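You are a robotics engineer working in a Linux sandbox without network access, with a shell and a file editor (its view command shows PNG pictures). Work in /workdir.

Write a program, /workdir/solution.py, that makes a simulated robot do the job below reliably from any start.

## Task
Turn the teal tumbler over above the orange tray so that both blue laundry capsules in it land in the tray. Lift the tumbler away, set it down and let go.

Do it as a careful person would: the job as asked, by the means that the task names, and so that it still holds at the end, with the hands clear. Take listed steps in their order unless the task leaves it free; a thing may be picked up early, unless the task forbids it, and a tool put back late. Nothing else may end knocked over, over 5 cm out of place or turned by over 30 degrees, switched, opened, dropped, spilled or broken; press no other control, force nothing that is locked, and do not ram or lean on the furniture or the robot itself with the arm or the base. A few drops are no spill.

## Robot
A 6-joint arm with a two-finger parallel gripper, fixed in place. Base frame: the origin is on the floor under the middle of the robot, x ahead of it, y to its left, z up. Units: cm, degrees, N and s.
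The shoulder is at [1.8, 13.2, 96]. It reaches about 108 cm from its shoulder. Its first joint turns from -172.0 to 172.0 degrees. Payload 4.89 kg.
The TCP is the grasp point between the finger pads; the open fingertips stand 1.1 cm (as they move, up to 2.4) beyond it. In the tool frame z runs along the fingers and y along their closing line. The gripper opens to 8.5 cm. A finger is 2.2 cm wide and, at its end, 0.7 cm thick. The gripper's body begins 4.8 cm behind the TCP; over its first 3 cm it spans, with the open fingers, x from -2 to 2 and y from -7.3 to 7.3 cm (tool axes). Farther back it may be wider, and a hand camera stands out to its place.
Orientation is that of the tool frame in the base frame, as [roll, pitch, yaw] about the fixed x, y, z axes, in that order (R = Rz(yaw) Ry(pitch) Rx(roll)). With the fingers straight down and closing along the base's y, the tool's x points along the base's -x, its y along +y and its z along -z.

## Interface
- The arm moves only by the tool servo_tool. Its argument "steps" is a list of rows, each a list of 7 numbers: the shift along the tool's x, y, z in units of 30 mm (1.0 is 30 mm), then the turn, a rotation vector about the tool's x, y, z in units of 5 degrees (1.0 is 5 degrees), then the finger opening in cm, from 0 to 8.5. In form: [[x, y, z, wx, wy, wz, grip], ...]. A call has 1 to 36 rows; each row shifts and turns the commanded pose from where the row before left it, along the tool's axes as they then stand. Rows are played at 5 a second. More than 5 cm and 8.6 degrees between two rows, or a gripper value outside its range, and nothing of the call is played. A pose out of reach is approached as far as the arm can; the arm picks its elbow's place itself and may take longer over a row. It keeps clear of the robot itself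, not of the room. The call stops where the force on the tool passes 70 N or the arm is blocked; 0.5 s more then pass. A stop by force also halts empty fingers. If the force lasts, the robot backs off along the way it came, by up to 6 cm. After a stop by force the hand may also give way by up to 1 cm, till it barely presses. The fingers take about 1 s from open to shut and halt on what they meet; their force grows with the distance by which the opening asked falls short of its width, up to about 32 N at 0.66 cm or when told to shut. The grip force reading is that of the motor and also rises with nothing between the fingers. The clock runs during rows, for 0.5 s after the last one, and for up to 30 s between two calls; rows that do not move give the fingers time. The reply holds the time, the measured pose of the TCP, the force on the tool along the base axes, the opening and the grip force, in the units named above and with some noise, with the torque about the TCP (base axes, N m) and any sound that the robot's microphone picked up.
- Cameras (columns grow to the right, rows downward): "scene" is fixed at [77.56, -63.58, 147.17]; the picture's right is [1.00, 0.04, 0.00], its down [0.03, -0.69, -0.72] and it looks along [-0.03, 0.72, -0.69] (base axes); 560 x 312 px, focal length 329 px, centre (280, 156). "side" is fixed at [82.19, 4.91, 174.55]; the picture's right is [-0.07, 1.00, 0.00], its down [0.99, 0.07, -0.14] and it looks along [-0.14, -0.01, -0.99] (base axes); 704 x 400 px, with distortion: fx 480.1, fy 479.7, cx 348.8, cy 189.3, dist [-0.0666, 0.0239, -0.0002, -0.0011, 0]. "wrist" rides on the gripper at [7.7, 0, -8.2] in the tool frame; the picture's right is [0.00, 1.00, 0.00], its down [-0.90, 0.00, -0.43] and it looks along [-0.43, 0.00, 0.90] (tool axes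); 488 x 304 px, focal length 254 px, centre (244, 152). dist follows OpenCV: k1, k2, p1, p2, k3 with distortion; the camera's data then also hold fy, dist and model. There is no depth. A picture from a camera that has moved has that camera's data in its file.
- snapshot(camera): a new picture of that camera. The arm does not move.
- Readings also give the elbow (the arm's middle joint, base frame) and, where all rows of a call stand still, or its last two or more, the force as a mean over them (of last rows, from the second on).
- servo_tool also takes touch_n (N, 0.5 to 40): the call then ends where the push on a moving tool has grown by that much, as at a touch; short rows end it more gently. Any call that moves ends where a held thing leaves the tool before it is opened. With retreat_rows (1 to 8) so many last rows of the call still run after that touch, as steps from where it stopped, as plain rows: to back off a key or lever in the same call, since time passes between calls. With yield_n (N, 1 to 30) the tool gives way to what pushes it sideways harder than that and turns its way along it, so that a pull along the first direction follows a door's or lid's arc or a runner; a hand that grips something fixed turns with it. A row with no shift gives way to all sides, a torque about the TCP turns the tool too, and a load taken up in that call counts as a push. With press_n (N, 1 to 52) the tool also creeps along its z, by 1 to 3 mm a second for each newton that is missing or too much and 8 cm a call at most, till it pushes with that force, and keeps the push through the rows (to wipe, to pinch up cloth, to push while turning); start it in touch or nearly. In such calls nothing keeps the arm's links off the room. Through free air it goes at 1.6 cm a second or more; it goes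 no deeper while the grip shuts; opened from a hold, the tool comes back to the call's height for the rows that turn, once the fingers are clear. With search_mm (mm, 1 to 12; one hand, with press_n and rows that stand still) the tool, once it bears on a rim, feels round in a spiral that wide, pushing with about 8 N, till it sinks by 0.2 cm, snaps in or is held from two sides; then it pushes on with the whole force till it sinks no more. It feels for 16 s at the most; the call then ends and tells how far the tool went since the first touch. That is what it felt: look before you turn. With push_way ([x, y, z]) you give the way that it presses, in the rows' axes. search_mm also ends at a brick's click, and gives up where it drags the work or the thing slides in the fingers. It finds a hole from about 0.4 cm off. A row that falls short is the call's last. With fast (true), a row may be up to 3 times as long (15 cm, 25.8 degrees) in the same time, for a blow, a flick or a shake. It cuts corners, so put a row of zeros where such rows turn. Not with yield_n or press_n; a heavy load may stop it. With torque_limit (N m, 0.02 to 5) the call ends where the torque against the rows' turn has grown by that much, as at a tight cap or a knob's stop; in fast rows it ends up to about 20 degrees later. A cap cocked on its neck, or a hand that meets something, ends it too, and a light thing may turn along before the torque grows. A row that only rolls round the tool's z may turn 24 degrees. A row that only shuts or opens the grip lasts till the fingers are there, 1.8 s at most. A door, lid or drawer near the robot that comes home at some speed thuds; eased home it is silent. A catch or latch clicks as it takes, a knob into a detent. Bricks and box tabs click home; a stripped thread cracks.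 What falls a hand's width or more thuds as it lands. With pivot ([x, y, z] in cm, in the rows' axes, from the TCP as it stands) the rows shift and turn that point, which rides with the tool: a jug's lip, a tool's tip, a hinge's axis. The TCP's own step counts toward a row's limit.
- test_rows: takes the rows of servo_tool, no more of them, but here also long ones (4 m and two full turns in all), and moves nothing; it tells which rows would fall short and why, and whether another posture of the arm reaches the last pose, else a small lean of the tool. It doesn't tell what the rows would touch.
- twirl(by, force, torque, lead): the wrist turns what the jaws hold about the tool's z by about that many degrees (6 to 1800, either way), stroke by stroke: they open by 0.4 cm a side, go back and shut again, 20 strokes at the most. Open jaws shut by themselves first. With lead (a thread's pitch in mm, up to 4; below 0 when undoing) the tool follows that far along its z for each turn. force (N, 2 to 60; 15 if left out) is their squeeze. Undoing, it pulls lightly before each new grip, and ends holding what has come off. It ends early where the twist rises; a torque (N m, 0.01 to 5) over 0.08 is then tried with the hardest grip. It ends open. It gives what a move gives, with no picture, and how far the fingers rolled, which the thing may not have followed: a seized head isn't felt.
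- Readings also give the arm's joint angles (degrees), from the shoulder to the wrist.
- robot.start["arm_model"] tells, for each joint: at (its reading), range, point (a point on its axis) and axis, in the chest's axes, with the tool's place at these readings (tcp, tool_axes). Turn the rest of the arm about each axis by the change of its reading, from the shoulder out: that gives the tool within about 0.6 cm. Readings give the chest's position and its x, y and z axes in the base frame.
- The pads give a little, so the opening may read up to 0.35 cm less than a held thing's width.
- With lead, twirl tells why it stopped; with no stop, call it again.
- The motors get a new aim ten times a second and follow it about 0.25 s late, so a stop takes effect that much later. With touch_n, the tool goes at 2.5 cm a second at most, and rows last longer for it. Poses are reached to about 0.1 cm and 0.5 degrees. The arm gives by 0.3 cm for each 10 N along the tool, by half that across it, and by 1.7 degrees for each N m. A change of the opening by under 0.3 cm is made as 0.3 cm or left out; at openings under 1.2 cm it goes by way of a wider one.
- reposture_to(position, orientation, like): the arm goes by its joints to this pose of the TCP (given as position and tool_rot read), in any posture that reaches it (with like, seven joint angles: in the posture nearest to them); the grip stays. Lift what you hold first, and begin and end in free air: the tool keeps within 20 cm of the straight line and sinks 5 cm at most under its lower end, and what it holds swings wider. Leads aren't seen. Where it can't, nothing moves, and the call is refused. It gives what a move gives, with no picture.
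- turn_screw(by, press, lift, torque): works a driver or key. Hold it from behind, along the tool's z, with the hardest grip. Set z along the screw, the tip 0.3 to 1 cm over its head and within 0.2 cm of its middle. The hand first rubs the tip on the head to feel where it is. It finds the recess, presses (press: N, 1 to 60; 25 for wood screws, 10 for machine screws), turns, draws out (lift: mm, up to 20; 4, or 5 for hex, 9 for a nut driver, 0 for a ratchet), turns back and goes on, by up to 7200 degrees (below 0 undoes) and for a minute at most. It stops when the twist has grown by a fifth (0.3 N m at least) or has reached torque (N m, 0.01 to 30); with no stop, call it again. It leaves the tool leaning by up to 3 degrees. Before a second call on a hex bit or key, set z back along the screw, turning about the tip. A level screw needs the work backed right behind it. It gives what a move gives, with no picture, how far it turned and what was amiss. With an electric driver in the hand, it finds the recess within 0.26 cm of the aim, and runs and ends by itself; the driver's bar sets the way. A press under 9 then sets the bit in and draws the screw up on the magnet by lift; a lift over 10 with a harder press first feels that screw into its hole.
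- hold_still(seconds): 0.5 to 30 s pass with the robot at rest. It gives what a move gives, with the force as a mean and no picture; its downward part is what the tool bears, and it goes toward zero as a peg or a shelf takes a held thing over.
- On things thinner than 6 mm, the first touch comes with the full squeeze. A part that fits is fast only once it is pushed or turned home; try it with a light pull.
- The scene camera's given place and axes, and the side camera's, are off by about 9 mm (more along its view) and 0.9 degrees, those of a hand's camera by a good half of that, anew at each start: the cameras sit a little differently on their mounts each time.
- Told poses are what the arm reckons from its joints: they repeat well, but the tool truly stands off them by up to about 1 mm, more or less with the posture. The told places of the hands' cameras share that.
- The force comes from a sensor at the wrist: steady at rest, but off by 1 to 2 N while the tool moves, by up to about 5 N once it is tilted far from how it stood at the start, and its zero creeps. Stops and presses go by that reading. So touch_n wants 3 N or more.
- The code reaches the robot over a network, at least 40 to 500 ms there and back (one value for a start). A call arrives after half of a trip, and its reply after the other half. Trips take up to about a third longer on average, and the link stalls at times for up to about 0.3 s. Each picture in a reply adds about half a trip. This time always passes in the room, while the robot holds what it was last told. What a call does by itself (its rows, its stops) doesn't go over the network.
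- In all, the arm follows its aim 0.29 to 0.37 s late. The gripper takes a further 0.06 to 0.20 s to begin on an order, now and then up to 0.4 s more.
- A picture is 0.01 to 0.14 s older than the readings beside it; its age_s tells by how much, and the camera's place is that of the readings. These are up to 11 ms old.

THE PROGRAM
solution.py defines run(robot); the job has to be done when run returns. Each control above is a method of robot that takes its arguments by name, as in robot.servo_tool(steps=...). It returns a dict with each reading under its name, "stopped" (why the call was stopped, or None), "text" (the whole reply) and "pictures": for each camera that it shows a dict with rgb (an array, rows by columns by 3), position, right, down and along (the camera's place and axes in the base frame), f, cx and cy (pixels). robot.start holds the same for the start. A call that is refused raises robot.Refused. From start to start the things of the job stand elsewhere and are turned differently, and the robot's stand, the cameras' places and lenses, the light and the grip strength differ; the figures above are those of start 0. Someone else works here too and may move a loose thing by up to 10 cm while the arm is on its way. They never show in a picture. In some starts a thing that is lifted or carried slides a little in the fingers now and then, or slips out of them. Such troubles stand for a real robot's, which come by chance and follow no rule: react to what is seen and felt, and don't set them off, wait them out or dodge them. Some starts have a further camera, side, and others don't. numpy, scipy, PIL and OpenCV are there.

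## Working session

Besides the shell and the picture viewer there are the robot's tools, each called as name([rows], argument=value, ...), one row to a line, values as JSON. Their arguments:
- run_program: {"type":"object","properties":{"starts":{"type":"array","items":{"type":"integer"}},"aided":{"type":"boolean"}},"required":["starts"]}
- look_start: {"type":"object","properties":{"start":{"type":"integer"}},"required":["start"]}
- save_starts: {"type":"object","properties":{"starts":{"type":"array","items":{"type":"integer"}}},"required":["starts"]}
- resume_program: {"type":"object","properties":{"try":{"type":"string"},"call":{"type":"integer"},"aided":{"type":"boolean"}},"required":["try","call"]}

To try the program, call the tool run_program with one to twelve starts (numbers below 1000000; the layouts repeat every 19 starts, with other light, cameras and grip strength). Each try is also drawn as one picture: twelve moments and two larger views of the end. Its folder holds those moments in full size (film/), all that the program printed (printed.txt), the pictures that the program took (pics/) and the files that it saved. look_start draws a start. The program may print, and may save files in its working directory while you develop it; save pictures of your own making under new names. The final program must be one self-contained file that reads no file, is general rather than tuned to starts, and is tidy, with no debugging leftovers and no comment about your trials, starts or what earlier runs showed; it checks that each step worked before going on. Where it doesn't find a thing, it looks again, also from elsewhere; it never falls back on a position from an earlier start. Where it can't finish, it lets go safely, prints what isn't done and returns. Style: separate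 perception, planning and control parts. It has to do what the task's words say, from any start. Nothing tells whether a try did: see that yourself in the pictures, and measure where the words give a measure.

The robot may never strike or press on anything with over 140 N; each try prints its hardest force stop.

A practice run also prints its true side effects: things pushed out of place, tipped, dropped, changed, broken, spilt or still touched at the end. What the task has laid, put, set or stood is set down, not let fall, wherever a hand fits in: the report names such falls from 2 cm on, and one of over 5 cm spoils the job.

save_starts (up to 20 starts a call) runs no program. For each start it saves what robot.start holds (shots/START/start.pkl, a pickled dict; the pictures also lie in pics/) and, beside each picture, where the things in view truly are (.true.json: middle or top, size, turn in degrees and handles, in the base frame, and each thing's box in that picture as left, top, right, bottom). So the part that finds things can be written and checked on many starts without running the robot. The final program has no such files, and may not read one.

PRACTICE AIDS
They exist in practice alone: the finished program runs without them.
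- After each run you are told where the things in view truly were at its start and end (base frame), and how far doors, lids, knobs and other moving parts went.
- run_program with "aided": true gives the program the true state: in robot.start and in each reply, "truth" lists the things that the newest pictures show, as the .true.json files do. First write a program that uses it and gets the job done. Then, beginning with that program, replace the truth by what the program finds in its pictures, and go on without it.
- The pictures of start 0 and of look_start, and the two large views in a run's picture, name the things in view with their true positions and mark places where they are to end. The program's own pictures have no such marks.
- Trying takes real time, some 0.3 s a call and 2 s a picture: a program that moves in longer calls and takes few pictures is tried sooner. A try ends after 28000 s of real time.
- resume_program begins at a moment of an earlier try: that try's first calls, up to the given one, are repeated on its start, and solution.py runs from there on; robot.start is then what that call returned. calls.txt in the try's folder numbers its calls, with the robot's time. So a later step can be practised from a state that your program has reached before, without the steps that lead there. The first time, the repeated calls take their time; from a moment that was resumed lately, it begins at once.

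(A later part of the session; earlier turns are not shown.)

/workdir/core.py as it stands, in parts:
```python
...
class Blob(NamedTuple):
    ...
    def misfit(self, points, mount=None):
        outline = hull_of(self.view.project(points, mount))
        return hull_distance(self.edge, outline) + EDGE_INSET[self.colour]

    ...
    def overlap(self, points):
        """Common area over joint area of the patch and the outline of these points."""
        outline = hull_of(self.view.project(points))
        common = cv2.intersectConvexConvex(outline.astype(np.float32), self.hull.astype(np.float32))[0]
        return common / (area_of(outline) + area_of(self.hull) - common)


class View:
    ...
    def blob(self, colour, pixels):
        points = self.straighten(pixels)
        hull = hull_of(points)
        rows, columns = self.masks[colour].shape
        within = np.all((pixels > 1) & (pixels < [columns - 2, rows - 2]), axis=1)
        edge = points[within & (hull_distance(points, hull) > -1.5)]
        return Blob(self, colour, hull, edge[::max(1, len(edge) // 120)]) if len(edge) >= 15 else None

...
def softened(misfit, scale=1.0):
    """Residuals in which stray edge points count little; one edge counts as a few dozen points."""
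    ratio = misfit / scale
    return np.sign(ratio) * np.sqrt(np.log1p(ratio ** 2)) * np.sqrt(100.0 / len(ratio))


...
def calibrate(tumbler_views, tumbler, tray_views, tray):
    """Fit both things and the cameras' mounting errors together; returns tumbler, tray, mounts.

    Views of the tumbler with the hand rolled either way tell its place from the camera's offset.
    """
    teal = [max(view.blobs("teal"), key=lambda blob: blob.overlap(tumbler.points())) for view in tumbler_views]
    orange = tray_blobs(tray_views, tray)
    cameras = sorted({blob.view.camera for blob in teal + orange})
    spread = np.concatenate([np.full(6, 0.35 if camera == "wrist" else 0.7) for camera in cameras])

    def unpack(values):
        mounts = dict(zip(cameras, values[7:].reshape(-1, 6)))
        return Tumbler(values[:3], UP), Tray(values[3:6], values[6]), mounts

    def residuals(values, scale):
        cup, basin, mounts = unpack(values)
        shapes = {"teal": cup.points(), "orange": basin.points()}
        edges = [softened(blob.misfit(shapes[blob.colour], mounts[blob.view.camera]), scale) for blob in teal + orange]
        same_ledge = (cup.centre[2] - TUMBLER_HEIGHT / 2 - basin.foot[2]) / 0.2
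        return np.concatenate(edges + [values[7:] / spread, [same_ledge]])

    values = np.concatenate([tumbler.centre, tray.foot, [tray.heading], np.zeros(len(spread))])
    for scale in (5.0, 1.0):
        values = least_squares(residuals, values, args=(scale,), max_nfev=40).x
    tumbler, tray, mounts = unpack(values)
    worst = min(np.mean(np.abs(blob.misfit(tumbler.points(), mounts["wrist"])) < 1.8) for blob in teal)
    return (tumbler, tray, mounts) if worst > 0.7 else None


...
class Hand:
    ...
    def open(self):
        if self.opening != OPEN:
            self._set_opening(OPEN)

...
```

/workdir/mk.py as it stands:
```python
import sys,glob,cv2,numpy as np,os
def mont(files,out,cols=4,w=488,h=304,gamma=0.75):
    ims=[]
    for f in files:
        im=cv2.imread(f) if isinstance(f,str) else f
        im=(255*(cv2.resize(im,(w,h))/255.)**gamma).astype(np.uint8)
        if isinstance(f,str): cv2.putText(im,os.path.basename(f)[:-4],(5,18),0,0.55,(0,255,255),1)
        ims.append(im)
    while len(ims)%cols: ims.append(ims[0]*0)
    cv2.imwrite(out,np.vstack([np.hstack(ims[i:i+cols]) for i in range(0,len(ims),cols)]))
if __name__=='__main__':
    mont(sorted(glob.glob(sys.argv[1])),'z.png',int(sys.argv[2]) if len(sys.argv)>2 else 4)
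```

View /workdir/z.png

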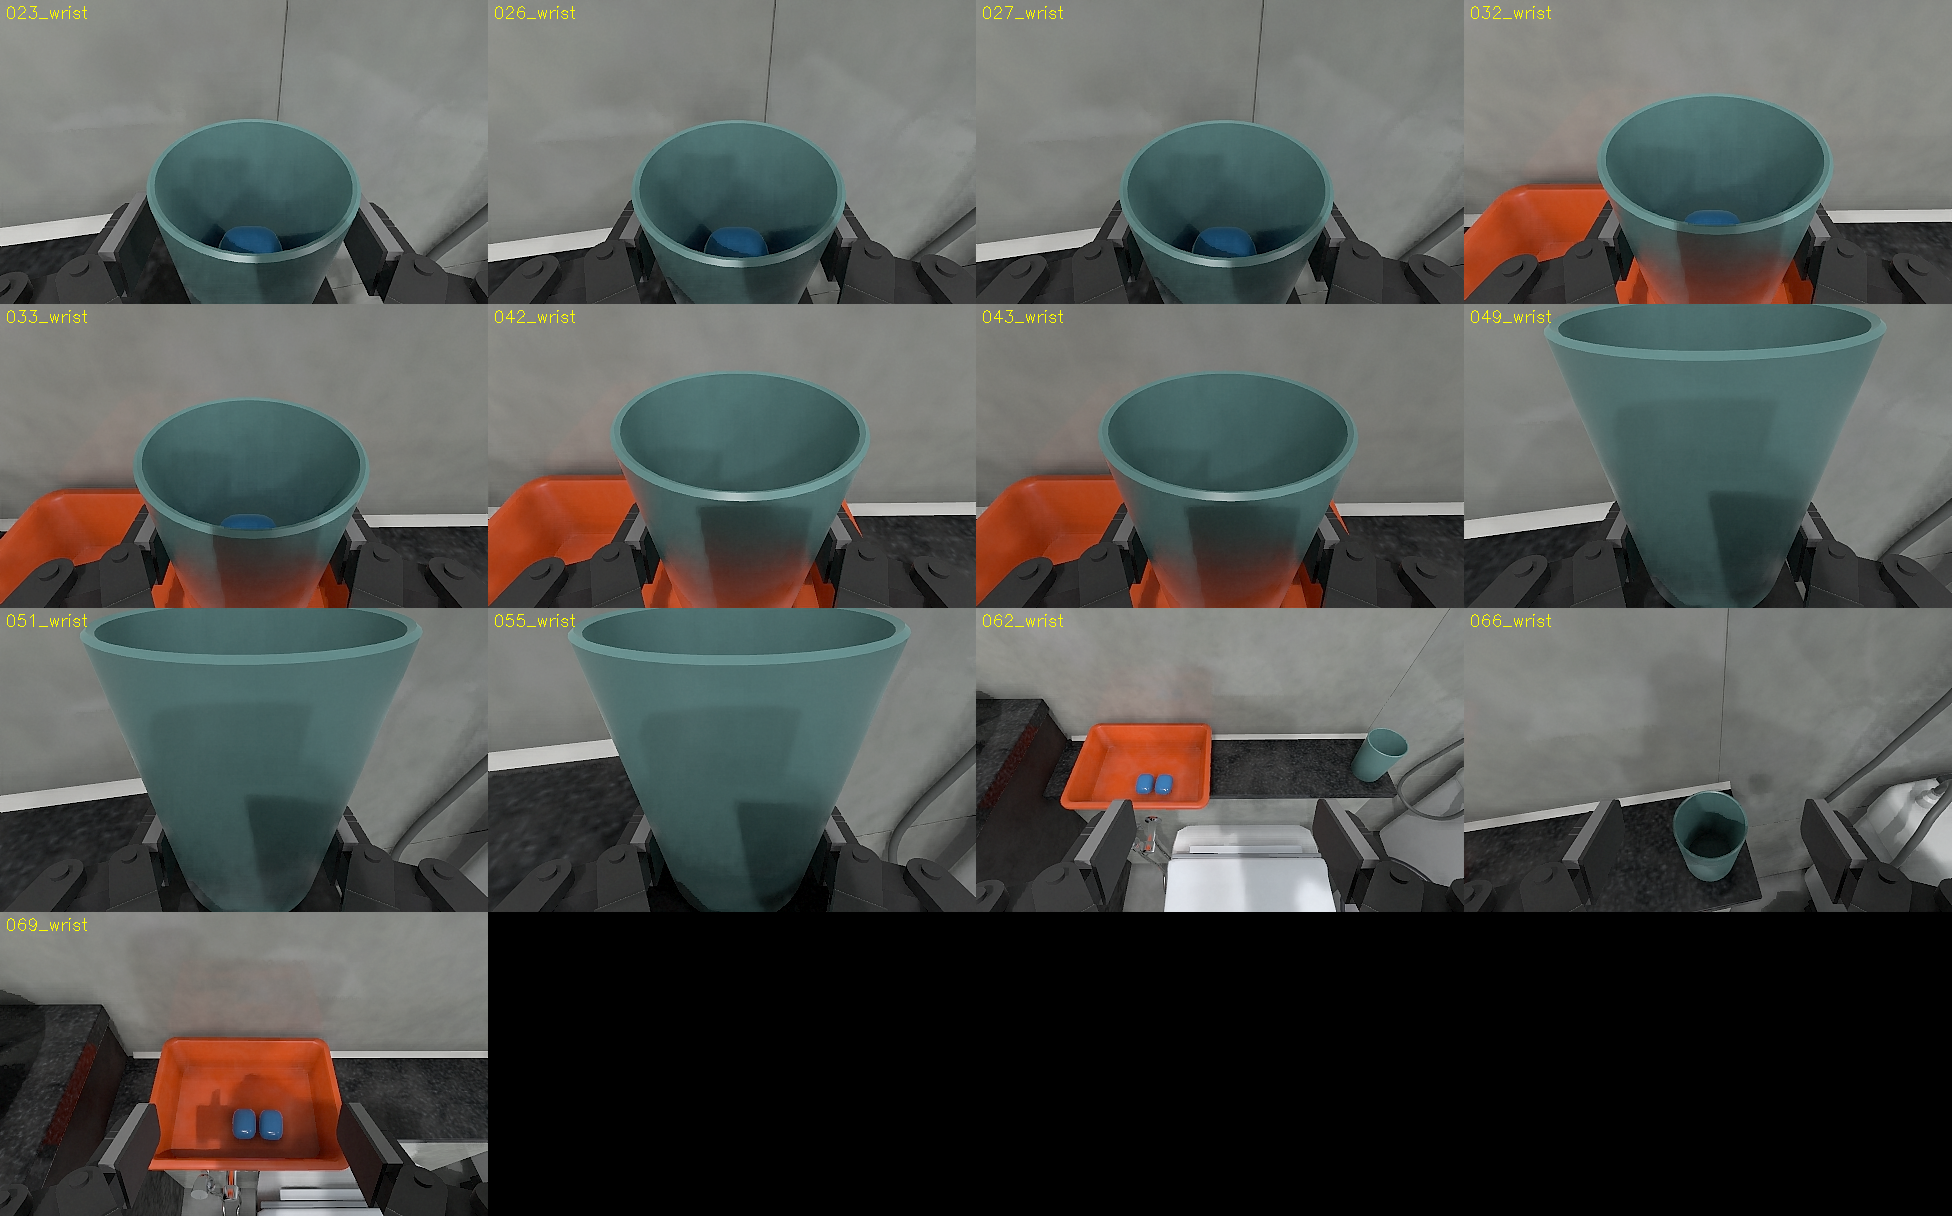

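```bash
cd /workdir; python - <<'E'
s=open('core.py').read()
def rep(a,b):
    global s
    assert s.count(a)==1,(a,s.count(a)); s=s.replace(a,b)
rep('''    teal = [max(view.blobs("teal"), key=lambda blob: blob.overlap(tumbler.points())) for view in tumbler_views]
''','''    teal = [max(view.blobs("teal") or view.blobs("greyed"), key=lambda blob: blob.overlap(tumbler.points()))
            for view in tumbler_views]
''')
rep('''        shapes = {"teal": cup.points(), "orange": basin.points()}
        edges = [softened(blob.misfit(shapes[blob.colour], mounts[blob.view.camera]), scale) for blob in teal + orange]
''','''        edges = [softened(blob.misfit(points, mounts[blob.view.camera]), scale)
                 for points, blobs in ((cup.points(), teal), (basin.points(), orange)) for blob in blobs]
''')
open('core.py','w').write(s)
E
cat > noside.py <<'E'

_run3 = _run
def _run(p):
    p.start = dict(p.start, pictures={c: x for c, x in p.start['pictures'].items() if c != 'side'})
    _run3(p)
E
cat core.py devtail.py noside.py > solution.py; python -c "import solution"; OMP_NUM_THREADS=1 python reg2.py | head -3; python -m pyflakes core.py 2>&1 | head; awk 'length>120' core.py
```

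```text
failed []
60 mean [ 0.07  0.01 -0.01  0.14  0.01 -0.06] sd [0.16 0.11 0.07 0.26 0.13 0.09] max [0.52 0.32 0.19 0.71 0.42 0.23]
carry_over_tray 3 [(0, 72, 0, 0, 0), (5, 72, 0, 0, 0), (-9, 72, 0, 0, 0)]
python3.13: No module named pyflakes
```

run_program(starts=[77,89,83])

```text
start 77: the program ran to its end; ended at 76 s after 45 calls; force stops 0; side effects: none; picture: runs/019_start77/film.png
truly, at the start (base frame, cm): teal tumbler middle [92.9, -31.2, 70.1], turned -72.0 degrees; orange tray middle [88.9, 5.3, 68.0], turned -91.0 degrees; laundry capsule middle [92.9, -31.2, 68.5], turned -72.0 degrees
truly, at the end (base frame, cm): teal tumbler middle [92.8, -31.1, 70.1], turned -72.0 degrees; orange tray middle [88.9, 5.2, 68.0], turned -91.0 degrees; laundry capsule middle [87.6, 6.5, 66.5], turned 11.0 degrees; laundry capsule middle [83.0, 3.7, 66.5], turned -72.0 degrees; flush knob middle [96.5, -17.8, 104.4], slid to -0.0 (shut 0.0, open 0.8)
truly, parts that move: flush knob slides from 0 (shut) to 8 (open) mm: -0 at the start, -0 to -0 on the way, -0 at the end; toilet lid turns from 0 (shut) to 98 (open) degrees: -0 at the start, -0 to -0 on the way, -0 at the end; toilet seat turns from 0 (shut) to 96 (open) degrees: -0 at the start, -0 to -0 on the way, -0 at the end; angle valve knob turns from 0 (shut) to 90 (open) degrees: 0 at the start, 0 to 0 on the way, 0 at the end
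Done: both capsules lie in the tray and the tumbler stands on the ledge.

start 89: the program ran to its end; ended at 71 s after 45 calls; force stops 0; side effects: none; picture: runs/019_start89/film.png
truly, at the start (base frame, cm): teal tumbler middle [82.9, -12.6, 70.1], turned -43.0 degrees; orange tray middle [84.2, 22.9, 68.0], turned 89.0 degrees; laundry capsule middle [82.9, -12.6, 68.5], turned -43.0 degrees
truly, at the end (base frame, cm): teal tumbler middle [82.9, -12.6, 70.1], turned -43.0 degrees; orange tray middle [84.1, 22.9, 68.0], turned 89.0 degrees; laundry capsule middle [79.9, 26.0, 66.5], turned -174.0 degrees; laundry capsule middle [86.7, 28.7, 66.5], turned 148.0 degrees; flush knob middle [91.5, -7.8, 104.4], slid to -0.0 (shut 0.0, open 0.8); tap lever middle [85.0, 60.0, 110.1], turned to 0.0 degrees (shut 0.0, open 90.0)
truly, parts that move: flush knob slides from 0 (shut) to 8 (open) mm: -0 at the start, -0 to -0 on the way, -0 at the end; toilet lid turns from 0 (shut) to 98 (open) degrees: -0 at the start, -0 to -0 on the way, -0 at the end; toilet seat turns from 0 (shut) to 96 (open) degrees: -0 at the start, -0 to -0 on the way, -0 at the end; angle valve knob turns from 0 (shut) to 90 (open) degrees: 0 at the start, 0 to 0 on the way, 0 at the end; tap lever turns from 0 (shut) to 90 (open) degrees: 0 at the start, 0 to 0 on the way, 0 at the end
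Done: both capsules lie in the tray and the tumbler stands on the ledge.

start 83: the program ran to its end; ended at 70 s after 45 calls; force stops 0; side effects: none; picture: runs/019_start83/film.png
truly, at the start (base frame, cm): teal tumbler middle [89.5, -28.4, 70.1], turned 151.0 degrees; orange tray middle [88.9, 5.3, 68.0], turned -91.0 degrees; laundry capsule middle [89.5, -28.4, 68.5], turned 151.0 degrees
truly, at the end (base frame, cm): teal tumbler middle [89.5, -28.5, 70.1], turned 150.0 degrees; orange tray middle [88.9, 5.3, 68.0], turned -91.0 degrees; laundry capsule middle [85.5, 3.2, 66.5], turned 93.0 degrees; laundry capsule middle [90.6, 13.1, 66.5], turned 176.0 degrees; flush knob middle [96.5, -17.8, 104.4], slid to -0.0 (shut 0.0, open 0.8)
truly, parts that move: flush knob slides from 0 (shut) to 8 (open) mm: -0 at the start, -0 to -0 on the way, -0 at the end; toilet lid turns from 0 (shut) to 98 (open) degrees: -0 at the start, -0 to -0 on the way, -0 at the end; toilet seat turns from 0 (shut) to 96 (open) degrees: -0 at the start, -0 to -0 on the way, -0 at the end; angle valve knob turns from 0 (shut) to 90 (open) degrees: 0 at the start, 0 to 0 on the way, 0 at the end; hand spray lever turns from 0 (shut) to 8 (open) degrees: -0 at the start, -0 to -0 on the way, -0 at the end
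Done: both capsules lie in the tray and the tumbler stands on the ledge.
```

```bash
cd /workdir; cp core.py solution.py; python - <<'E'
import ast,re,collections
s=open('solution.py').read(); t=ast.parse(s)
defs=set()
for n in ast.walk(t):
    if isinstance(n,(ast.FunctionDef,ast.ClassDef)): defs.add(n.name)
    if isinstance(n,ast.Name) and isinstance(n.ctx,ast.Store): defs.add(n.id)
    if isinstance(n,ast.Attribute) and isinstance(n.ctx,ast.Store): defs.add(n.attr)
    if isinstance(n,ast.arg): defs.add(n.arg)
c=collections.Counter(re.findall(r'\w+',s)); print('used once:',[d for d in defs if c[d]<2])
E
grep -n "open(\|import \|print(\|truth\|pickle\|start [0-9]\|environ" solution.py; wc -l solution.py; md5sum solution.py
```

```text
used once: []
6:import itertools
7:from typing import NamedTuple
9:import cv2
10:import numpy as np
11:from scipy.optimize import least_squares
12:from scipy.spatial.transform import Rotation
723:    def open(self):
735:        self.open()
776:                print(f"Setback: {trouble}.")
993:            print(f"Setback: {trouble}.")
1016:        print(f"Stopped: {trouble}.")
1019:        print(f"Not done: {'; '.join(undone)}.")
1021:        print("Done: both capsules lie in the tray and the tumbler stands on the ledge.")
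1021 solution.py
30d264ae081de28ccf884f9e0791acae  solution.py
```

run_program(starts=[1007,2110,3213,4316,5419,6522,7625,8728,9831,10934,12037,13140])

```text
start 1007: the program ran to its end; ended at 78 s after 50 calls; force stops 0; side effects: none; picture: runs/020_start1007/film.png
truly, at the start (base frame, cm): teal tumbler middle [89.3, -23.1, 70.1], turned -11.0 degrees; orange tray middle [89.0, 0.2, 68.0], turned -91.0 degrees; laundry capsule middle [89.3, -23.1, 68.5], turned -11.0 degrees; flush knob middle [96.5, -22.8, 104.4], slid to -0.0 (shut 0.0, open 0.8)
truly, at the end (base frame, cm): teal tumbler middle [89.2, -23.1, 70.1], turned -5.0 degrees; orange tray middle [88.9, 0.2, 68.0], turned -91.0 degrees; laundry capsule middle [83.4, 6.7, 66.5], turned 78.0 degrees; laundry capsule middle [87.9, 6.2, 66.5], turned 4.0 degrees; flush knob middle [96.5, -22.8, 104.4], slid to -0.0 (shut 0.0, open 0.8)
truly, parts that move: flush knob slides from 0 (shut) to 8 (open) mm: -0 at the start, -0 to -0 on the way, -0 at the end; toilet lid turns from 0 (shut) to 98 (open) degrees: -0 at the start, -0 to -0 on the way, -0 at the end; toilet seat turns from 0 (shut) to 96 (open) degrees: -0 at the start, -0 to -0 on the way, -0 at the end; angle valve knob turns from 0 (shut) to 90 (open) degrees: 0 at the start, 0 to 0 on the way, 0 at the end
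Done: both capsules lie in the tray and the tumbler stands on the ledge.

start 2110: the program ran to its end; ended at 68 s after 50 calls; force stops 0; side effects: none; picture: runs/020_start2110/film.png
truly, at the start (base frame, cm): teal tumbler middle [92.9, -31.2, 70.1], turned -72.0 degrees; orange tray middle [89.0, 5.2, 68.0], turned -91.0 degrees; laundry capsule middle [92.9, -31.2, 68.5], turned -72.0 degrees
truly, at the end (base frame, cm): teal tumbler middle [92.8, -31.2, 70.1], turned -63.0 degrees; orange tray middle [88.7, 5.3, 68.0], turned -90.0 degrees; laundry capsule middle [85.2, 3.2, 66.5], turned -154.0 degrees; laundry capsule middle [86.7, 14.0, 66.5], turned 146.0 degrees; flush knob middle [96.5, -17.8, 104.4], slid to -0.0 (shut 0.0, open 0.8)
truly, parts that move: flush knob slides from 0 (shut) to 8 (open) mm: -0 at the start, -0 to -0 on the way, -0 at the end; toilet lid turns from 0 (shut) to 98 (open) degrees: -0 at the start, -0 to -0 on the way, -0 at the end; toilet seat turns from 0 (shut) to 96 (open) degrees: -0 at the start, -0 to -0 on the way, -0 at the end; angle valve knob turns from 0 (shut) to 90 (open) degrees: 0 at the start, 0 to 0 on the way, 0 at the end
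Done: both capsules lie in the tray and the tumbler stands on the ledge.

start 3213: the program ran to its end; ended at 70 s after 50 calls; force stops 0; side effects: none; picture: runs/020_start3213/film.png
truly, at the start (base frame, cm): teal tumbler middle [92.9, -30.1, 70.1], turned 121.0 degrees; orange tray middle [93.9, -4.7, 68.0], turned -91.0 degrees; laundry capsule middle [92.9, -30.1, 68.5], turned 121.0 degrees
truly, at the end (base frame, cm): teal tumbler middle [92.9, -30.2, 70.1], turned 119.0 degrees; orange tray middle [93.9, -4.8, 68.0], turned -90.0 degrees; laundry capsule middle [89.2, 1.5, 66.5], turned 29.0 degrees; laundry capsule middle [86.6, -8.8, 67.2], turned -83.0 degrees; flush knob middle [101.5, -27.8, 104.4], slid to -0.0 (shut 0.0, open 0.8)
truly, parts that move: flush knob slides from 0 (shut) to 8 (open) mm: -0 at the start, -0 to -0 on the way, -0 at the end; toilet lid turns from 0 (shut) to 98 (open) degrees: -0 at the start, -0 to -0 on the way, -0 at the end; toilet seat turns from 0 (shut) to 96 (open) degrees: -0 at the start, -0 to -0 on the way, -0 at the end; angle valve knob turns from 0 (shut) to 90 (open) degrees: 0 at the start, 0 to 0 on the way, 0 at the end
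Done: both capsules lie in the tray and the tumbler stands on the ledge.

start 4316: the program ran to its end; ended at 71 s after 53 calls; force stops 0; side effects: none; picture: runs/020_start4316/film.png
truly, at the start (base frame, cm): teal tumbler middle [91.5, -25.0, 70.1], turned -90.0 degrees; orange tray middle [89.0, 5.2, 68.0], turned -91.0 degrees; laundry capsule middle [91.5, -25.0, 68.5], turned -90.0 degrees
truly, at the end (base frame, cm): teal tumbler middle [91.4, -25.0, 70.1], turned -87.0 degrees; orange tray middle [89.0, 5.2, 68.0], turned -91.0 degrees; laundry capsule middle [89.2, 12.4, 66.5], turned -116.0 degrees; laundry capsule middle [90.0, -0.3, 66.5], turned 135.0 degrees; flush knob middle [96.5, -17.8, 104.4], slid to -0.0 (shut 0.0, open 0.8)
truly, parts that move: flush knob slides from 0 (shut) to 8 (open) mm: -0 at the start, -0 to -0 on the way, -0 at the end; toilet lid turns from 0 (shut) to 98 (open) degrees: -0 at the start, -0 to -0 on the way, -0 at the end; toilet seat turns from 0 (shut) to 96 (open) degrees: -0 at the start, -0 to -0 on the way, -0 at the end; angle valve knob turns from 0 (shut) to 90 (open) degrees: 0 at the start, 0 to 0 on the way, 0 at the end
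Done: both capsules lie in the tray and the tumbler stands on the ledge.

start 5419: the program ran to its end; ended at 82 s after 50 calls; force stops 0; side effects: none; picture: runs/020_start5419/film.png
truly, at the start (base frame, cm): teal tumbler middle [84.2, -24.5, 70.1], turned 128.0 degrees; orange tray middle [84.0, 10.2, 68.0], turned -91.0 degrees; laundry capsule middle [84.2, -24.5, 68.5], turned 128.0 degrees
truly, at the end (base frame, cm): teal tumbler middle [84.1, -24.5, 70.1], turned 128.0 degrees; orange tray middle [83.9, 10.2, 68.0], turned -91.0 degrees; laundry capsule middle [85.3, 3.5, 66.5], turned -174.0 degrees; laundry capsule middle [78.8, 10.5, 66.5], turned 76.0 degrees; flush knob middle [91.5, -12.8, 104.4], slid to -0.0 (shut 0.0, open 0.8)
truly, parts that move: flush knob slides from 0 (shut) to 8 (open) mm: -0 at the start, -0 to -0 on the way, -0 at the end; toilet lid turns from 0 (shut) to 98 (open) degrees: -0 at the start, -0 to -0 on the way, -0 at the end; toilet seat turns from 0 (shut) to 96 (open) degrees: -0 at the start, -0 to -0 on the way, -0 at the end; angle valve knob turns from 0 (shut) to 90 (open) degrees: 0 at the start, 0 to 0 on the way, 0 at the end
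Done: both capsules lie in the tray and the tumbler stands on the ledge.

start 6522: the program ran to its end; ended at 88 s after 50 calls; force stops 0; side effects: none; picture: runs/020_start6522/film.png
truly, at the start (base frame, cm): teal tumbler middle [89.6, -38.2, 70.1], turned 16.0 degrees; orange tray middle [84.0, 10.2, 68.0], turned -91.0 degrees; laundry capsule middle [89.6, -38.2, 68.5], turned 16.0 degrees; flush knob middle [91.5, -12.8, 104.4], slid to -0.0 (shut 0.0, open 0.8)
truly, at the end (base frame, cm): teal tumbler middle [89.5, -38.3, 70.1], turned 16.0 degrees; orange tray middle [84.0, 10.2, 68.0], turned -91.0 degrees; laundry capsule middle [83.9, 17.0, 66.5], turned -38.0 degrees; laundry capsule middle [83.6, 8.3, 66.5], turned -70.0 degrees; flush knob middle [91.5, -12.8, 104.4], slid to -0.0 (shut 0.0, open 0.8)
truly, parts that move: flush knob slides from 0 (shut) to 8 (open) mm: -0 at the start, -0 to -0 on the way, -0 at the end; washer inlet knob turns from 0 (shut) to 90 (open) degrees: 0 at the start, 0 to 0 on the way, 0 at the end; angle valve knob turns from 0 (shut) to 90 (open) degrees: 0 at the start, 0 to 0 on the way, 0 at the end
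Done: both capsules lie in the tray and the tumbler stands on the ledge.

start 7625: the program ran to its end; ended at 91 s after 50 calls; force stops 0; side effects: none; picture: runs/020_start7625/film.png
truly, at the start (base frame, cm): teal tumbler middle [91.1, -26.8, 70.1], turned 86.0 degrees; orange tray middle [88.9, 10.3, 68.0], turned -91.0 degrees; laundry capsule middle [91.1, -26.8, 68.5], turned 86.0 degrees
truly, at the end (base frame, cm): teal tumbler middle [91.0, -26.8, 70.1], turned 92.0 degrees; orange tray middle [88.9, 10.3, 68.0], turned -91.0 degrees; laundry capsule middle [88.4, 13.4, 66.5], turned -104.0 degrees; laundry capsule middle [93.3, 7.9, 66.5], turned -138.0 degrees; flush knob middle [96.5, -12.8, 104.4], slid to -0.0 (shut 0.0, open 0.8)
truly, parts that move: flush knob slides from 0 (shut) to 8 (open) mm: -0 at the start, -0 to -0 on the way, -0 at the end; toilet lid turns from 0 (shut) to 98 (open) degrees: -0 at the start, -0 to -0 on the way, -0 at the end; toilet seat turns from 0 (shut) to 96 (open) degrees: -0 at the start, -0 to -0 on the way, -0 at the end; angle valve knob turns from 0 (shut) to 90 (open) degrees: 0 at the start, 0 to 0 on the way, 0 at the end
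Done: both capsules lie in the tray and the tumbler stands on the ledge.

start 8728: the program ran to its end; ended at 65 s after 50 calls; force stops 0; side effects: none; picture: runs/020_start8728/film.png
truly, at the start (base frame, cm): teal tumbler middle [89.5, -28.4, 70.1], turned 151.0 degrees; orange tray middle [89.0, 5.2, 68.0], turned -91.0 degrees; laundry capsule middle [89.5, -28.4, 68.5], turned 151.0 degrees; flush knob middle [96.5, -17.8, 104.4], slid to -0.0 (shut 0.0, open 0.8)
truly, at the end (base frame, cm): teal tumbler middle [89.4, -28.5, 70.1], turned 150.0 degrees; orange tray middle [89.0, 5.3, 68.0], turned -91.0 degrees; laundry capsule middle [85.2, 2.6, 66.5], turned 141.0 degrees; laundry capsule middle [84.2, 14.0, 66.5], turned 149.0 degrees; flush knob middle [96.5, -17.8, 104.4], slid to -0.0 (shut 0.0, open 0.8)
truly, parts that move: flush knob slides from 0 (shut) to 8 (open) mm: -0 at the start, -0 to -0 on the way, -0 at the end; toilet lid turns from 0 (shut) to 98 (open) degrees: -0 at the start, -0 to -0 on the way, -0 at the end; toilet seat turns from 0 (shut) to 96 (open) degrees: -0 at the start, -0 to -0 on the way, -0 at the end; angle valve knob turns from 0 (shut) to 90 (open) degrees: 0 at the start, 0 to 0 on the way, 0 at the end
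Done: both capsules lie in the tray and the tumbler stands on the ledge.

start 9831: the program ran to its end; ended at 68 s after 50 calls; force stops 0; side effects: none; picture: runs/020_start9831/film.png
truly, at the start (base frame, cm): teal tumbler middle [92.1, -29.3, 70.1], turned 99.0 degrees; orange tray middle [94.0, 10.2, 68.0], turned -91.0 degrees; laundry capsule middle [92.1, -29.3, 68.5], turned 99.0 degrees
truly, at the end (base frame, cm): teal tumbler middle [91.8, -29.2, 70.1], turned 93.0 degrees; orange tray middle [93.9, 10.2, 68.0], turned -91.0 degrees; laundry capsule middle [99.9, 16.2, 66.5], turned -47.0 degrees; laundry capsule middle [88.6, 4.2, 66.5], turned -89.0 degrees; flush knob middle [101.5, -12.8, 104.4], slid to -0.0 (shut 0.0, open 0.8)
truly, parts that move: flush knob slides from 0 (shut) to 8 (open) mm: -0 at the start, -0 to -0 on the way, -0 at the end; toilet lid turns from 0 (shut) to 98 (open) degrees: -0 at the start, -0 to -0 on the way, -0 at the end; toilet seat turns from 0 (shut) to 96 (open) degrees: -0 at the start, -0 to -0 on the way, -0 at the end; angle valve knob turns from 0 (shut) to 90 (open) degrees: 0 at the start, 0 to 0 on the way, 0 at the end
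Done: both capsules lie in the tray and the tumbler stands on the ledge.

start 10934: the program ran to its end; ended at 66 s after 50 calls; force stops 0; side effects: none; picture: runs/020_start10934/film.png
truly, at the start (base frame, cm): teal tumbler middle [94.5, -27.1, 70.1], turned 29.0 degrees; orange tray middle [88.9, -4.8, 68.0], turned -91.0 degrees; laundry capsule middle [94.5, -27.1, 68.5], turned 29.0 degrees
truly, at the end (base frame, cm): teal tumbler middle [94.5, -27.2, 70.1], turned 30.0 degrees; orange tray middle [88.9, -4.8, 68.0], turned -91.0 degrees; laundry capsule middle [85.9, -0.8, 66.5], turned 16.0 degrees; laundry capsule middle [84.6, -8.8, 66.5], turned 117.0 degrees; flush knob middle [96.5, -27.8, 104.4], slid to -0.0 (shut 0.0, open 0.8)
truly, parts that move: flush knob slides from 0 (shut) to 8 (open) mm: -0 at the start, -0 to -0 on the way, -0 at the end; angle valve knob turns from 0 (shut) to 90 (open) degrees: 0 at the start, 0 to 0 on the way, 0 at the end; toilet lid turns from 0 (shut) to 98 (open) degrees: -0 at the start, -0 to -0 on the way, -0 at the end; toilet seat turns from 0 (shut) to 96 (open) degrees: -0 at the start, -0 to -0 on the way, -0 at the end
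Done: both capsules lie in the tray and the tumbler stands on the ledge.

start 12037: the program ran to its end; ended at 83 s after 50 calls; force stops 0; side effects: none; picture: runs/020_start12037/film.png
truly, at the start (base frame, cm): teal tumbler middle [101.3, -32.5, 70.1], turned -173.0 degrees; orange tray middle [99.0, 10.2, 68.0], turned -91.0 degrees; laundry capsule middle [101.3, -32.5, 68.5], turned -173.0 degrees
truly, at the end (base frame, cm): teal tumbler middle [101.2, -32.6, 70.1], turned -173.0 degrees; orange tray middle [98.8, 10.3, 68.0], turned -90.0 degrees; laundry capsule middle [97.8, 13.2, 66.5], turned -26.0 degrees; laundry capsule middle [93.2, 19.3, 66.5], turned 129.0 degrees; flush knob middle [106.5, -12.8, 104.4], slid to -0.0 (shut 0.0, open 0.8)
truly, parts that move: flush knob slides from 0 (shut) to 8 (open) mm: -0 at the start, -0 to -0 on the way, -0 at the end; washer inlet knob turns from 0 (shut) to 90 (open) degrees: 0 at the start, 0 to 0 on the way, 0 at the end; toilet lid turns from 0 (shut) to 98 (open) degrees: -0 at the start, -0 to -0 on the way, -0 at the end; toilet seat turns from 0 (shut) to 96 (open) degrees: -0 at the start, -0 to -0 on the way, -0 at the end; angle valve knob turns from 0 (shut) to 90 (open) degrees: 0 at the start, 0 to 0 on the way, 0 at the end
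Done: both capsules lie in the tray and the tumbler stands on the ledge.

start 13140: the program ran to its end; ended at 87 s after 50 calls; force stops 0; side effects: none; picture: runs/020_start13140/film.png
truly, at the start (base frame, cm): teal tumbler middle [93.4, -31.9, 70.1], turned 22.0 degrees; orange tray middle [88.9, -4.8, 68.0], turned -91.0 degrees; laundry capsule middle [93.4, -31.9, 68.5], turned 22.0 degrees
truly, at the end (base frame, cm): teal tumbler middle [93.3, -31.9, 70.1], turned 16.0 degrees; orange tray middle [88.9, -4.8, 68.0], turned -91.0 degrees; laundry capsule middle [88.0, -11.3, 66.5], turned 74.0 degrees; laundry capsule middle [87.6, -3.9, 66.5], turned -171.0 degrees; flush knob middle [96.5, -27.8, 104.4], slid to -0.0 (shut 0.0, open 0.8)
truly, parts that move: flush knob slides from 0 (shut) to 8 (open) mm: -0 at the start, -0 to -0 on the way, -0 at the end; angle valve knob turns from 0 (shut) to 90 (open) degrees: 0 at the start, 0 to 0 on the way, 0 at the end; toilet lid turns from 0 (shut) to 98 (open) degrees: -0 at the start, -0 to -0 on the way, -0 at the end; toilet seat turns from 0 (shut) to 96 (open) degrees: -0 at the start, -0 to -0 on the way, -0 at the end
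Done: both capsules lie in the tray and the tumbler stands on the ledge.
```

run_program(starts=[14243,15346,16449,17552,18655,19758,20861])

```text
start 14243: the program ran to its end; ended at 75 s after 50 calls; force stops 0; side effects: none; picture: runs/021_start14243/film.png
truly, at the start (base frame, cm): teal tumbler middle [94.5, -42.0, 70.1], turned -178.0 degrees; orange tray middle [93.9, 0.3, 68.0], turned -91.0 degrees; laundry capsule middle [94.5, -42.0, 68.5], turned -178.0 degrees
truly, at the end (base frame, cm): teal tumbler middle [94.4, -42.0, 70.1], turned -178.0 degrees; orange tray middle [93.9, 0.3, 68.0], turned -91.0 degrees; laundry capsule middle [98.0, -6.3, 67.2], turned -104.0 degrees; laundry capsule middle [92.7, -7.8, 66.5], turned 141.0 degrees; flush knob middle [101.5, -22.8, 104.4], slid to -0.0 (shut 0.0, open 0.8)
truly, parts that move: flush knob slides from 0 (shut) to 8 (open) mm: -0 at the start, -0 to -0 on the way, -0 at the end; toilet lid turns from 0 (shut) to 98 (open) degrees: -0 at the start, -0 to -0 on the way, -0 at the end; toilet seat turns from 0 (shut) to 96 (open) degrees: -0 at the start, -0 to -0 on the way, -0 at the end; angle valve knob turns from 0 (shut) to 90 (open) degrees: 0 at the start, 0 to 0 on the way, 0 at the end
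Done: both capsules lie in the tray and the tumbler stands on the ledge.

start 15346: the program ran to its end; ended at 68 s after 50 calls; force stops 0; side effects: none; picture: runs/021_start15346/film.png
truly, at the start (base frame, cm): teal tumbler middle [82.9, -12.6, 70.1], turned -43.0 degrees; orange tray middle [84.2, 22.9, 68.0], turned 89.0 degrees; laundry capsule middle [82.9, -12.6, 68.5], turned -43.0 degrees; flush knob middle [91.5, -7.8, 104.4], slid to -0.0 (shut 0.0, open 0.8)
truly, at the end (base frame, cm): teal tumbler middle [82.8, -12.7, 70.1], turned -42.0 degrees; orange tray middle [84.1, 22.9, 68.0], turned 89.0 degrees; laundry capsule middle [88.9, 28.0, 66.5], turned -27.0 degrees; laundry capsule middle [78.2, 20.0, 66.5], turned 107.0 degrees; flush knob middle [91.5, -7.8, 104.4], slid to -0.0 (shut 0.0, open 0.8)
truly, parts that move: flush knob slides from 0 (shut) to 8 (open) mm: -0 at the start, -0 to -0 on the way, -0 at the end; toilet lid turns from 0 (shut) to 98 (open) degrees: -0 at the start, -0 to -0 on the way, -0 at the end; toilet seat turns from 0 (shut) to 96 (open) degrees: -0 at the start, -0 to -0 on the way, -0 at the end; angle valve knob turns from 0 (shut) to 90 (open) degrees: 0 at the start, 0 to 0 on the way, 0 at the end
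Done: both capsules lie in the tray and the tumbler stands on the ledge.

start 16449: the program ran to its end; ended at 68 s after 50 calls; force stops 0; side effects: none; picture: runs/021_start16449/film.png
truly, at the start (base frame, cm): teal tumbler middle [95.8, -31.1, 70.1], turned -89.0 degrees; orange tray middle [93.9, -4.7, 68.0], turned -91.0 degrees; laundry capsule middle [95.8, -31.1, 68.5], turned -89.0 degrees
truly, at the end (base frame, cm): teal tumbler middle [95.8, -31.2, 70.1], turned -87.0 degrees; orange tray middle [93.9, -4.7, 68.0], turned -91.0 degrees; laundry capsule middle [90.1, 0.1, 66.5], turned 157.0 degrees; laundry capsule middle [98.9, -11.7, 66.5], turned -70.0 degrees; flush knob middle [101.5, -27.8, 104.4], slid to -0.0 (shut 0.0, open 0.8)
truly, parts that move: flush knob slides from 0 (shut) to 8 (open) mm: -0 at the start, -0 to -0 on the way, -0 at the end; toilet lid turns from 0 (shut) to 98 (open) degrees: -0 at the start, -0 to -0 on the way, -0 at the end; toilet seat turns from 0 (shut) to 96 (open) degrees: -0 at the start, -0 to -0 on the way, -0 at the end; angle valve knob turns from 0 (shut) to 90 (open) degrees: 0 at the start, 0 to 0 on the way, 0 at the end
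Done: both capsules lie in the tray and the tumbler stands on the ledge.

start 17552: the program ran to its end; ended at 70 s after 50 calls; force stops 0; side effects: none; picture: runs/021_start17552/film.png
truly, at the start (base frame, cm): teal tumbler middle [99.1, -24.4, 70.1], turned 8.0 degrees; orange tray middle [98.6, 5.5, 68.0], turned 87.0 degrees; laundry capsule middle [99.1, -24.4, 68.5], turned 8.0 degrees
truly, at the end (base frame, cm): teal tumbler middle [99.0, -24.4, 70.1], turned 1.0 degrees; orange tray middle [98.6, 5.5, 68.0], turned 87.0 degrees; laundry capsule middle [93.2, 7.4, 66.5], turned -159.0 degrees; laundry capsule middle [104.0, 14.1, 66.5], turned 2.0 degrees; flush knob middle [106.5, -12.8, 104.4], slid to -0.0 (shut 0.0, open 0.8)
truly, parts that move: flush knob slides from 0 (shut) to 8 (open) mm: -0 at the start, -0 to -0 on the way, -0 at the end; toilet lid turns from 0 (shut) to 98 (open) degrees: -0 at the start, -0 to -0 on the way, -0 at the end; toilet seat turns from 0 (shut) to 96 (open) degrees: -0 at the start, -0 to -0 on the way, -0 at the end; angle valve knob turns from 0 (shut) to 90 (open) degrees: 0 at the start, 0 to 0 on the way, 0 at the end
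Done: both capsules lie in the tray and the tumbler stands on the ledge.

start 18655: the program ran to its end; ended at 74 s after 50 calls; force stops 0; side effects: none; picture: runs/021_start18655/film.png
truly, at the start (base frame, cm): teal tumbler middle [92.1, -53.2, 70.1], turned -69.0 degrees; orange tray middle [88.9, -4.7, 68.0], turned -91.0 degrees; laundry capsule middle [92.1, -53.2, 68.5], turned -69.0 degrees
truly, at the end (base frame, cm): teal tumbler middle [92.1, -53.1, 70.1], turned -70.0 degrees; orange tray middle [88.9, -4.7, 68.0], turned -91.0 degrees; laundry capsule middle [86.0, 0.7, 66.5], turned 129.0 degrees; laundry capsule middle [94.2, -1.8, 66.5], turned -66.0 degrees; flush knob middle [96.5, -27.8, 104.4], slid to -0.0 (shut 0.0, open 0.8)
truly, parts that move: flush knob slides from 0 (shut) to 8 (open) mm: -0 at the start, -0 to -0 on the way, -0 at the end; toilet lid turns from 0 (shut) to 98 (open) degrees: -0 at the start, -0 to -0 on the way, -0 at the end; toilet seat turns from 0 (shut) to 96 (open) degrees: -0 at the start, -0 to -0 on the way, -0 at the end; angle valve knob turns from 0 (shut) to 90 (open) degrees: 0 at the start, 0 to 0 on the way, 0 at the end
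Done: both capsules lie in the tray and the tumbler stands on the ledge.

start 19758: the program ran to its end; ended at 71 s after 50 calls; force stops 0; side effects: none; picture: runs/021_start19758/film.png
truly, at the start (base frame, cm): teal tumbler middle [97.7, -38.0, 70.1], turned 170.0 degrees; orange tray middle [94.0, 10.2, 68.0], turned -91.0 degrees; laundry capsule middle [97.7, -38.0, 68.5], turned 170.0 degrees
truly, at the end (base frame, cm): teal tumbler middle [97.7, -37.9, 70.1], turned 170.0 degrees; orange tray middle [94.0, 10.2, 68.0], turned -91.0 degrees; laundry capsule middle [95.0, 3.9, 66.5], turned -107.0 degrees; laundry capsule middle [91.9, 19.1, 66.5], turned 66.0 degrees; flush knob middle [101.5, -12.8, 104.4], slid to -0.0 (shut 0.0, open 0.8)
truly, parts that move: flush knob slides from 0 (shut) to 8 (open) mm: -0 at the start, -0 to -0 on the way, -0 at the end; washer inlet knob turns from 0 (shut) to 90 (open) degrees: 0 at the start, 0 to 0 on the way, 0 at the end; angle valve knob turns from 0 (shut) to 90 (open) degrees: 0 at the start, 0 to 0 on the way, 0 at the end
Done: both capsules lie in the tray and the tumbler stands on the ledge.

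start 20861: the program ran to its end; ended at 81 s after 50 calls; force stops 0; side effects: none; picture: runs/021_start20861/film.png
truly, at the start (base frame, cm): teal tumbler middle [90.5, -12.6, 70.1], turned 84.0 degrees; orange tray middle [84.0, 10.2, 68.0], turned -91.0 degrees; laundry capsule middle [90.5, -12.6, 68.5], turned 84.0 degrees
truly, at the end (base frame, cm): teal tumbler middle [90.6, -12.6, 70.1], turned 86.0 degrees; orange tray middle [84.0, 10.2, 68.0], turned -91.0 degrees; laundry capsule middle [84.5, 16.5, 66.5], turned -61.0 degrees; laundry capsule middle [88.6, 1.8, 66.5], turned 32.0 degrees; flush knob middle [91.5, -12.8, 104.4], slid to -0.0 (shut 0.0, open 0.8)
truly, parts that move: flush knob slides from 0 (shut) to 8 (open) mm: -0 at the start, -0 to -0 on the way, -0 at the end; angle valve knob turns from 0 (shut) to 90 (open) degrees: 0 at the start, 0 to 0 on the way, 0 at the end; toilet seat turns from 0 (shut) to 96 (open) degrees: -0 at the start, -0 to -0 on the way, -0 at the end; toilet lid turns from 0 (shut) to 98 (open) degrees: -0 at the start, -0 to -0 on the way, -0 at the end
Done: both capsules lie in the tray and the tumbler stands on the ledge.
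```

```bash
cd /workdir; sed -n '20,53p' runs/020_start4316/calls.txt | cut -c1-140; python mk.py 'runs/020_start4316/pics/0[2-9]*_wrist.png' 5
```

```text
20 24.8 s servo_tool
21 25.0 s snapshot
22 27.0 s servo_tool
23 28.1 s servo_tool
24 28.3 s snapshot
25 28.6 s snapshot
26 28.9 s snapshot
27 29.1 s snapshot
28 33.0 s servo_tool
29 33.2 s snapshot
30 33.5 s snapshot
31 33.7 s snapshot
32 34.0 s snapshot
33 38.5 s servo_tool
34 42.9 s servo_tool
35 45.2 s servo_tool
36 45.4 s snapshot
37 50.9 s servo_tool
38 51.0 s snapshot
39 51.3 s snapshot
40 51.6 s snapshot
41 51.8 s snapshot
42 55.7 s servo_tool
43 55.9 s snapshot
44 57.0 s servo_tool
45 60.7 s servo_tool
46 60.9 s snapshot
47 62.7 s servo_tool
48 65.9 s servo_tool
49 67.5 s servo_tool
50 67.7 s snapshot
51 70.3 s servo_tool
52 70.5 s snapshot
```

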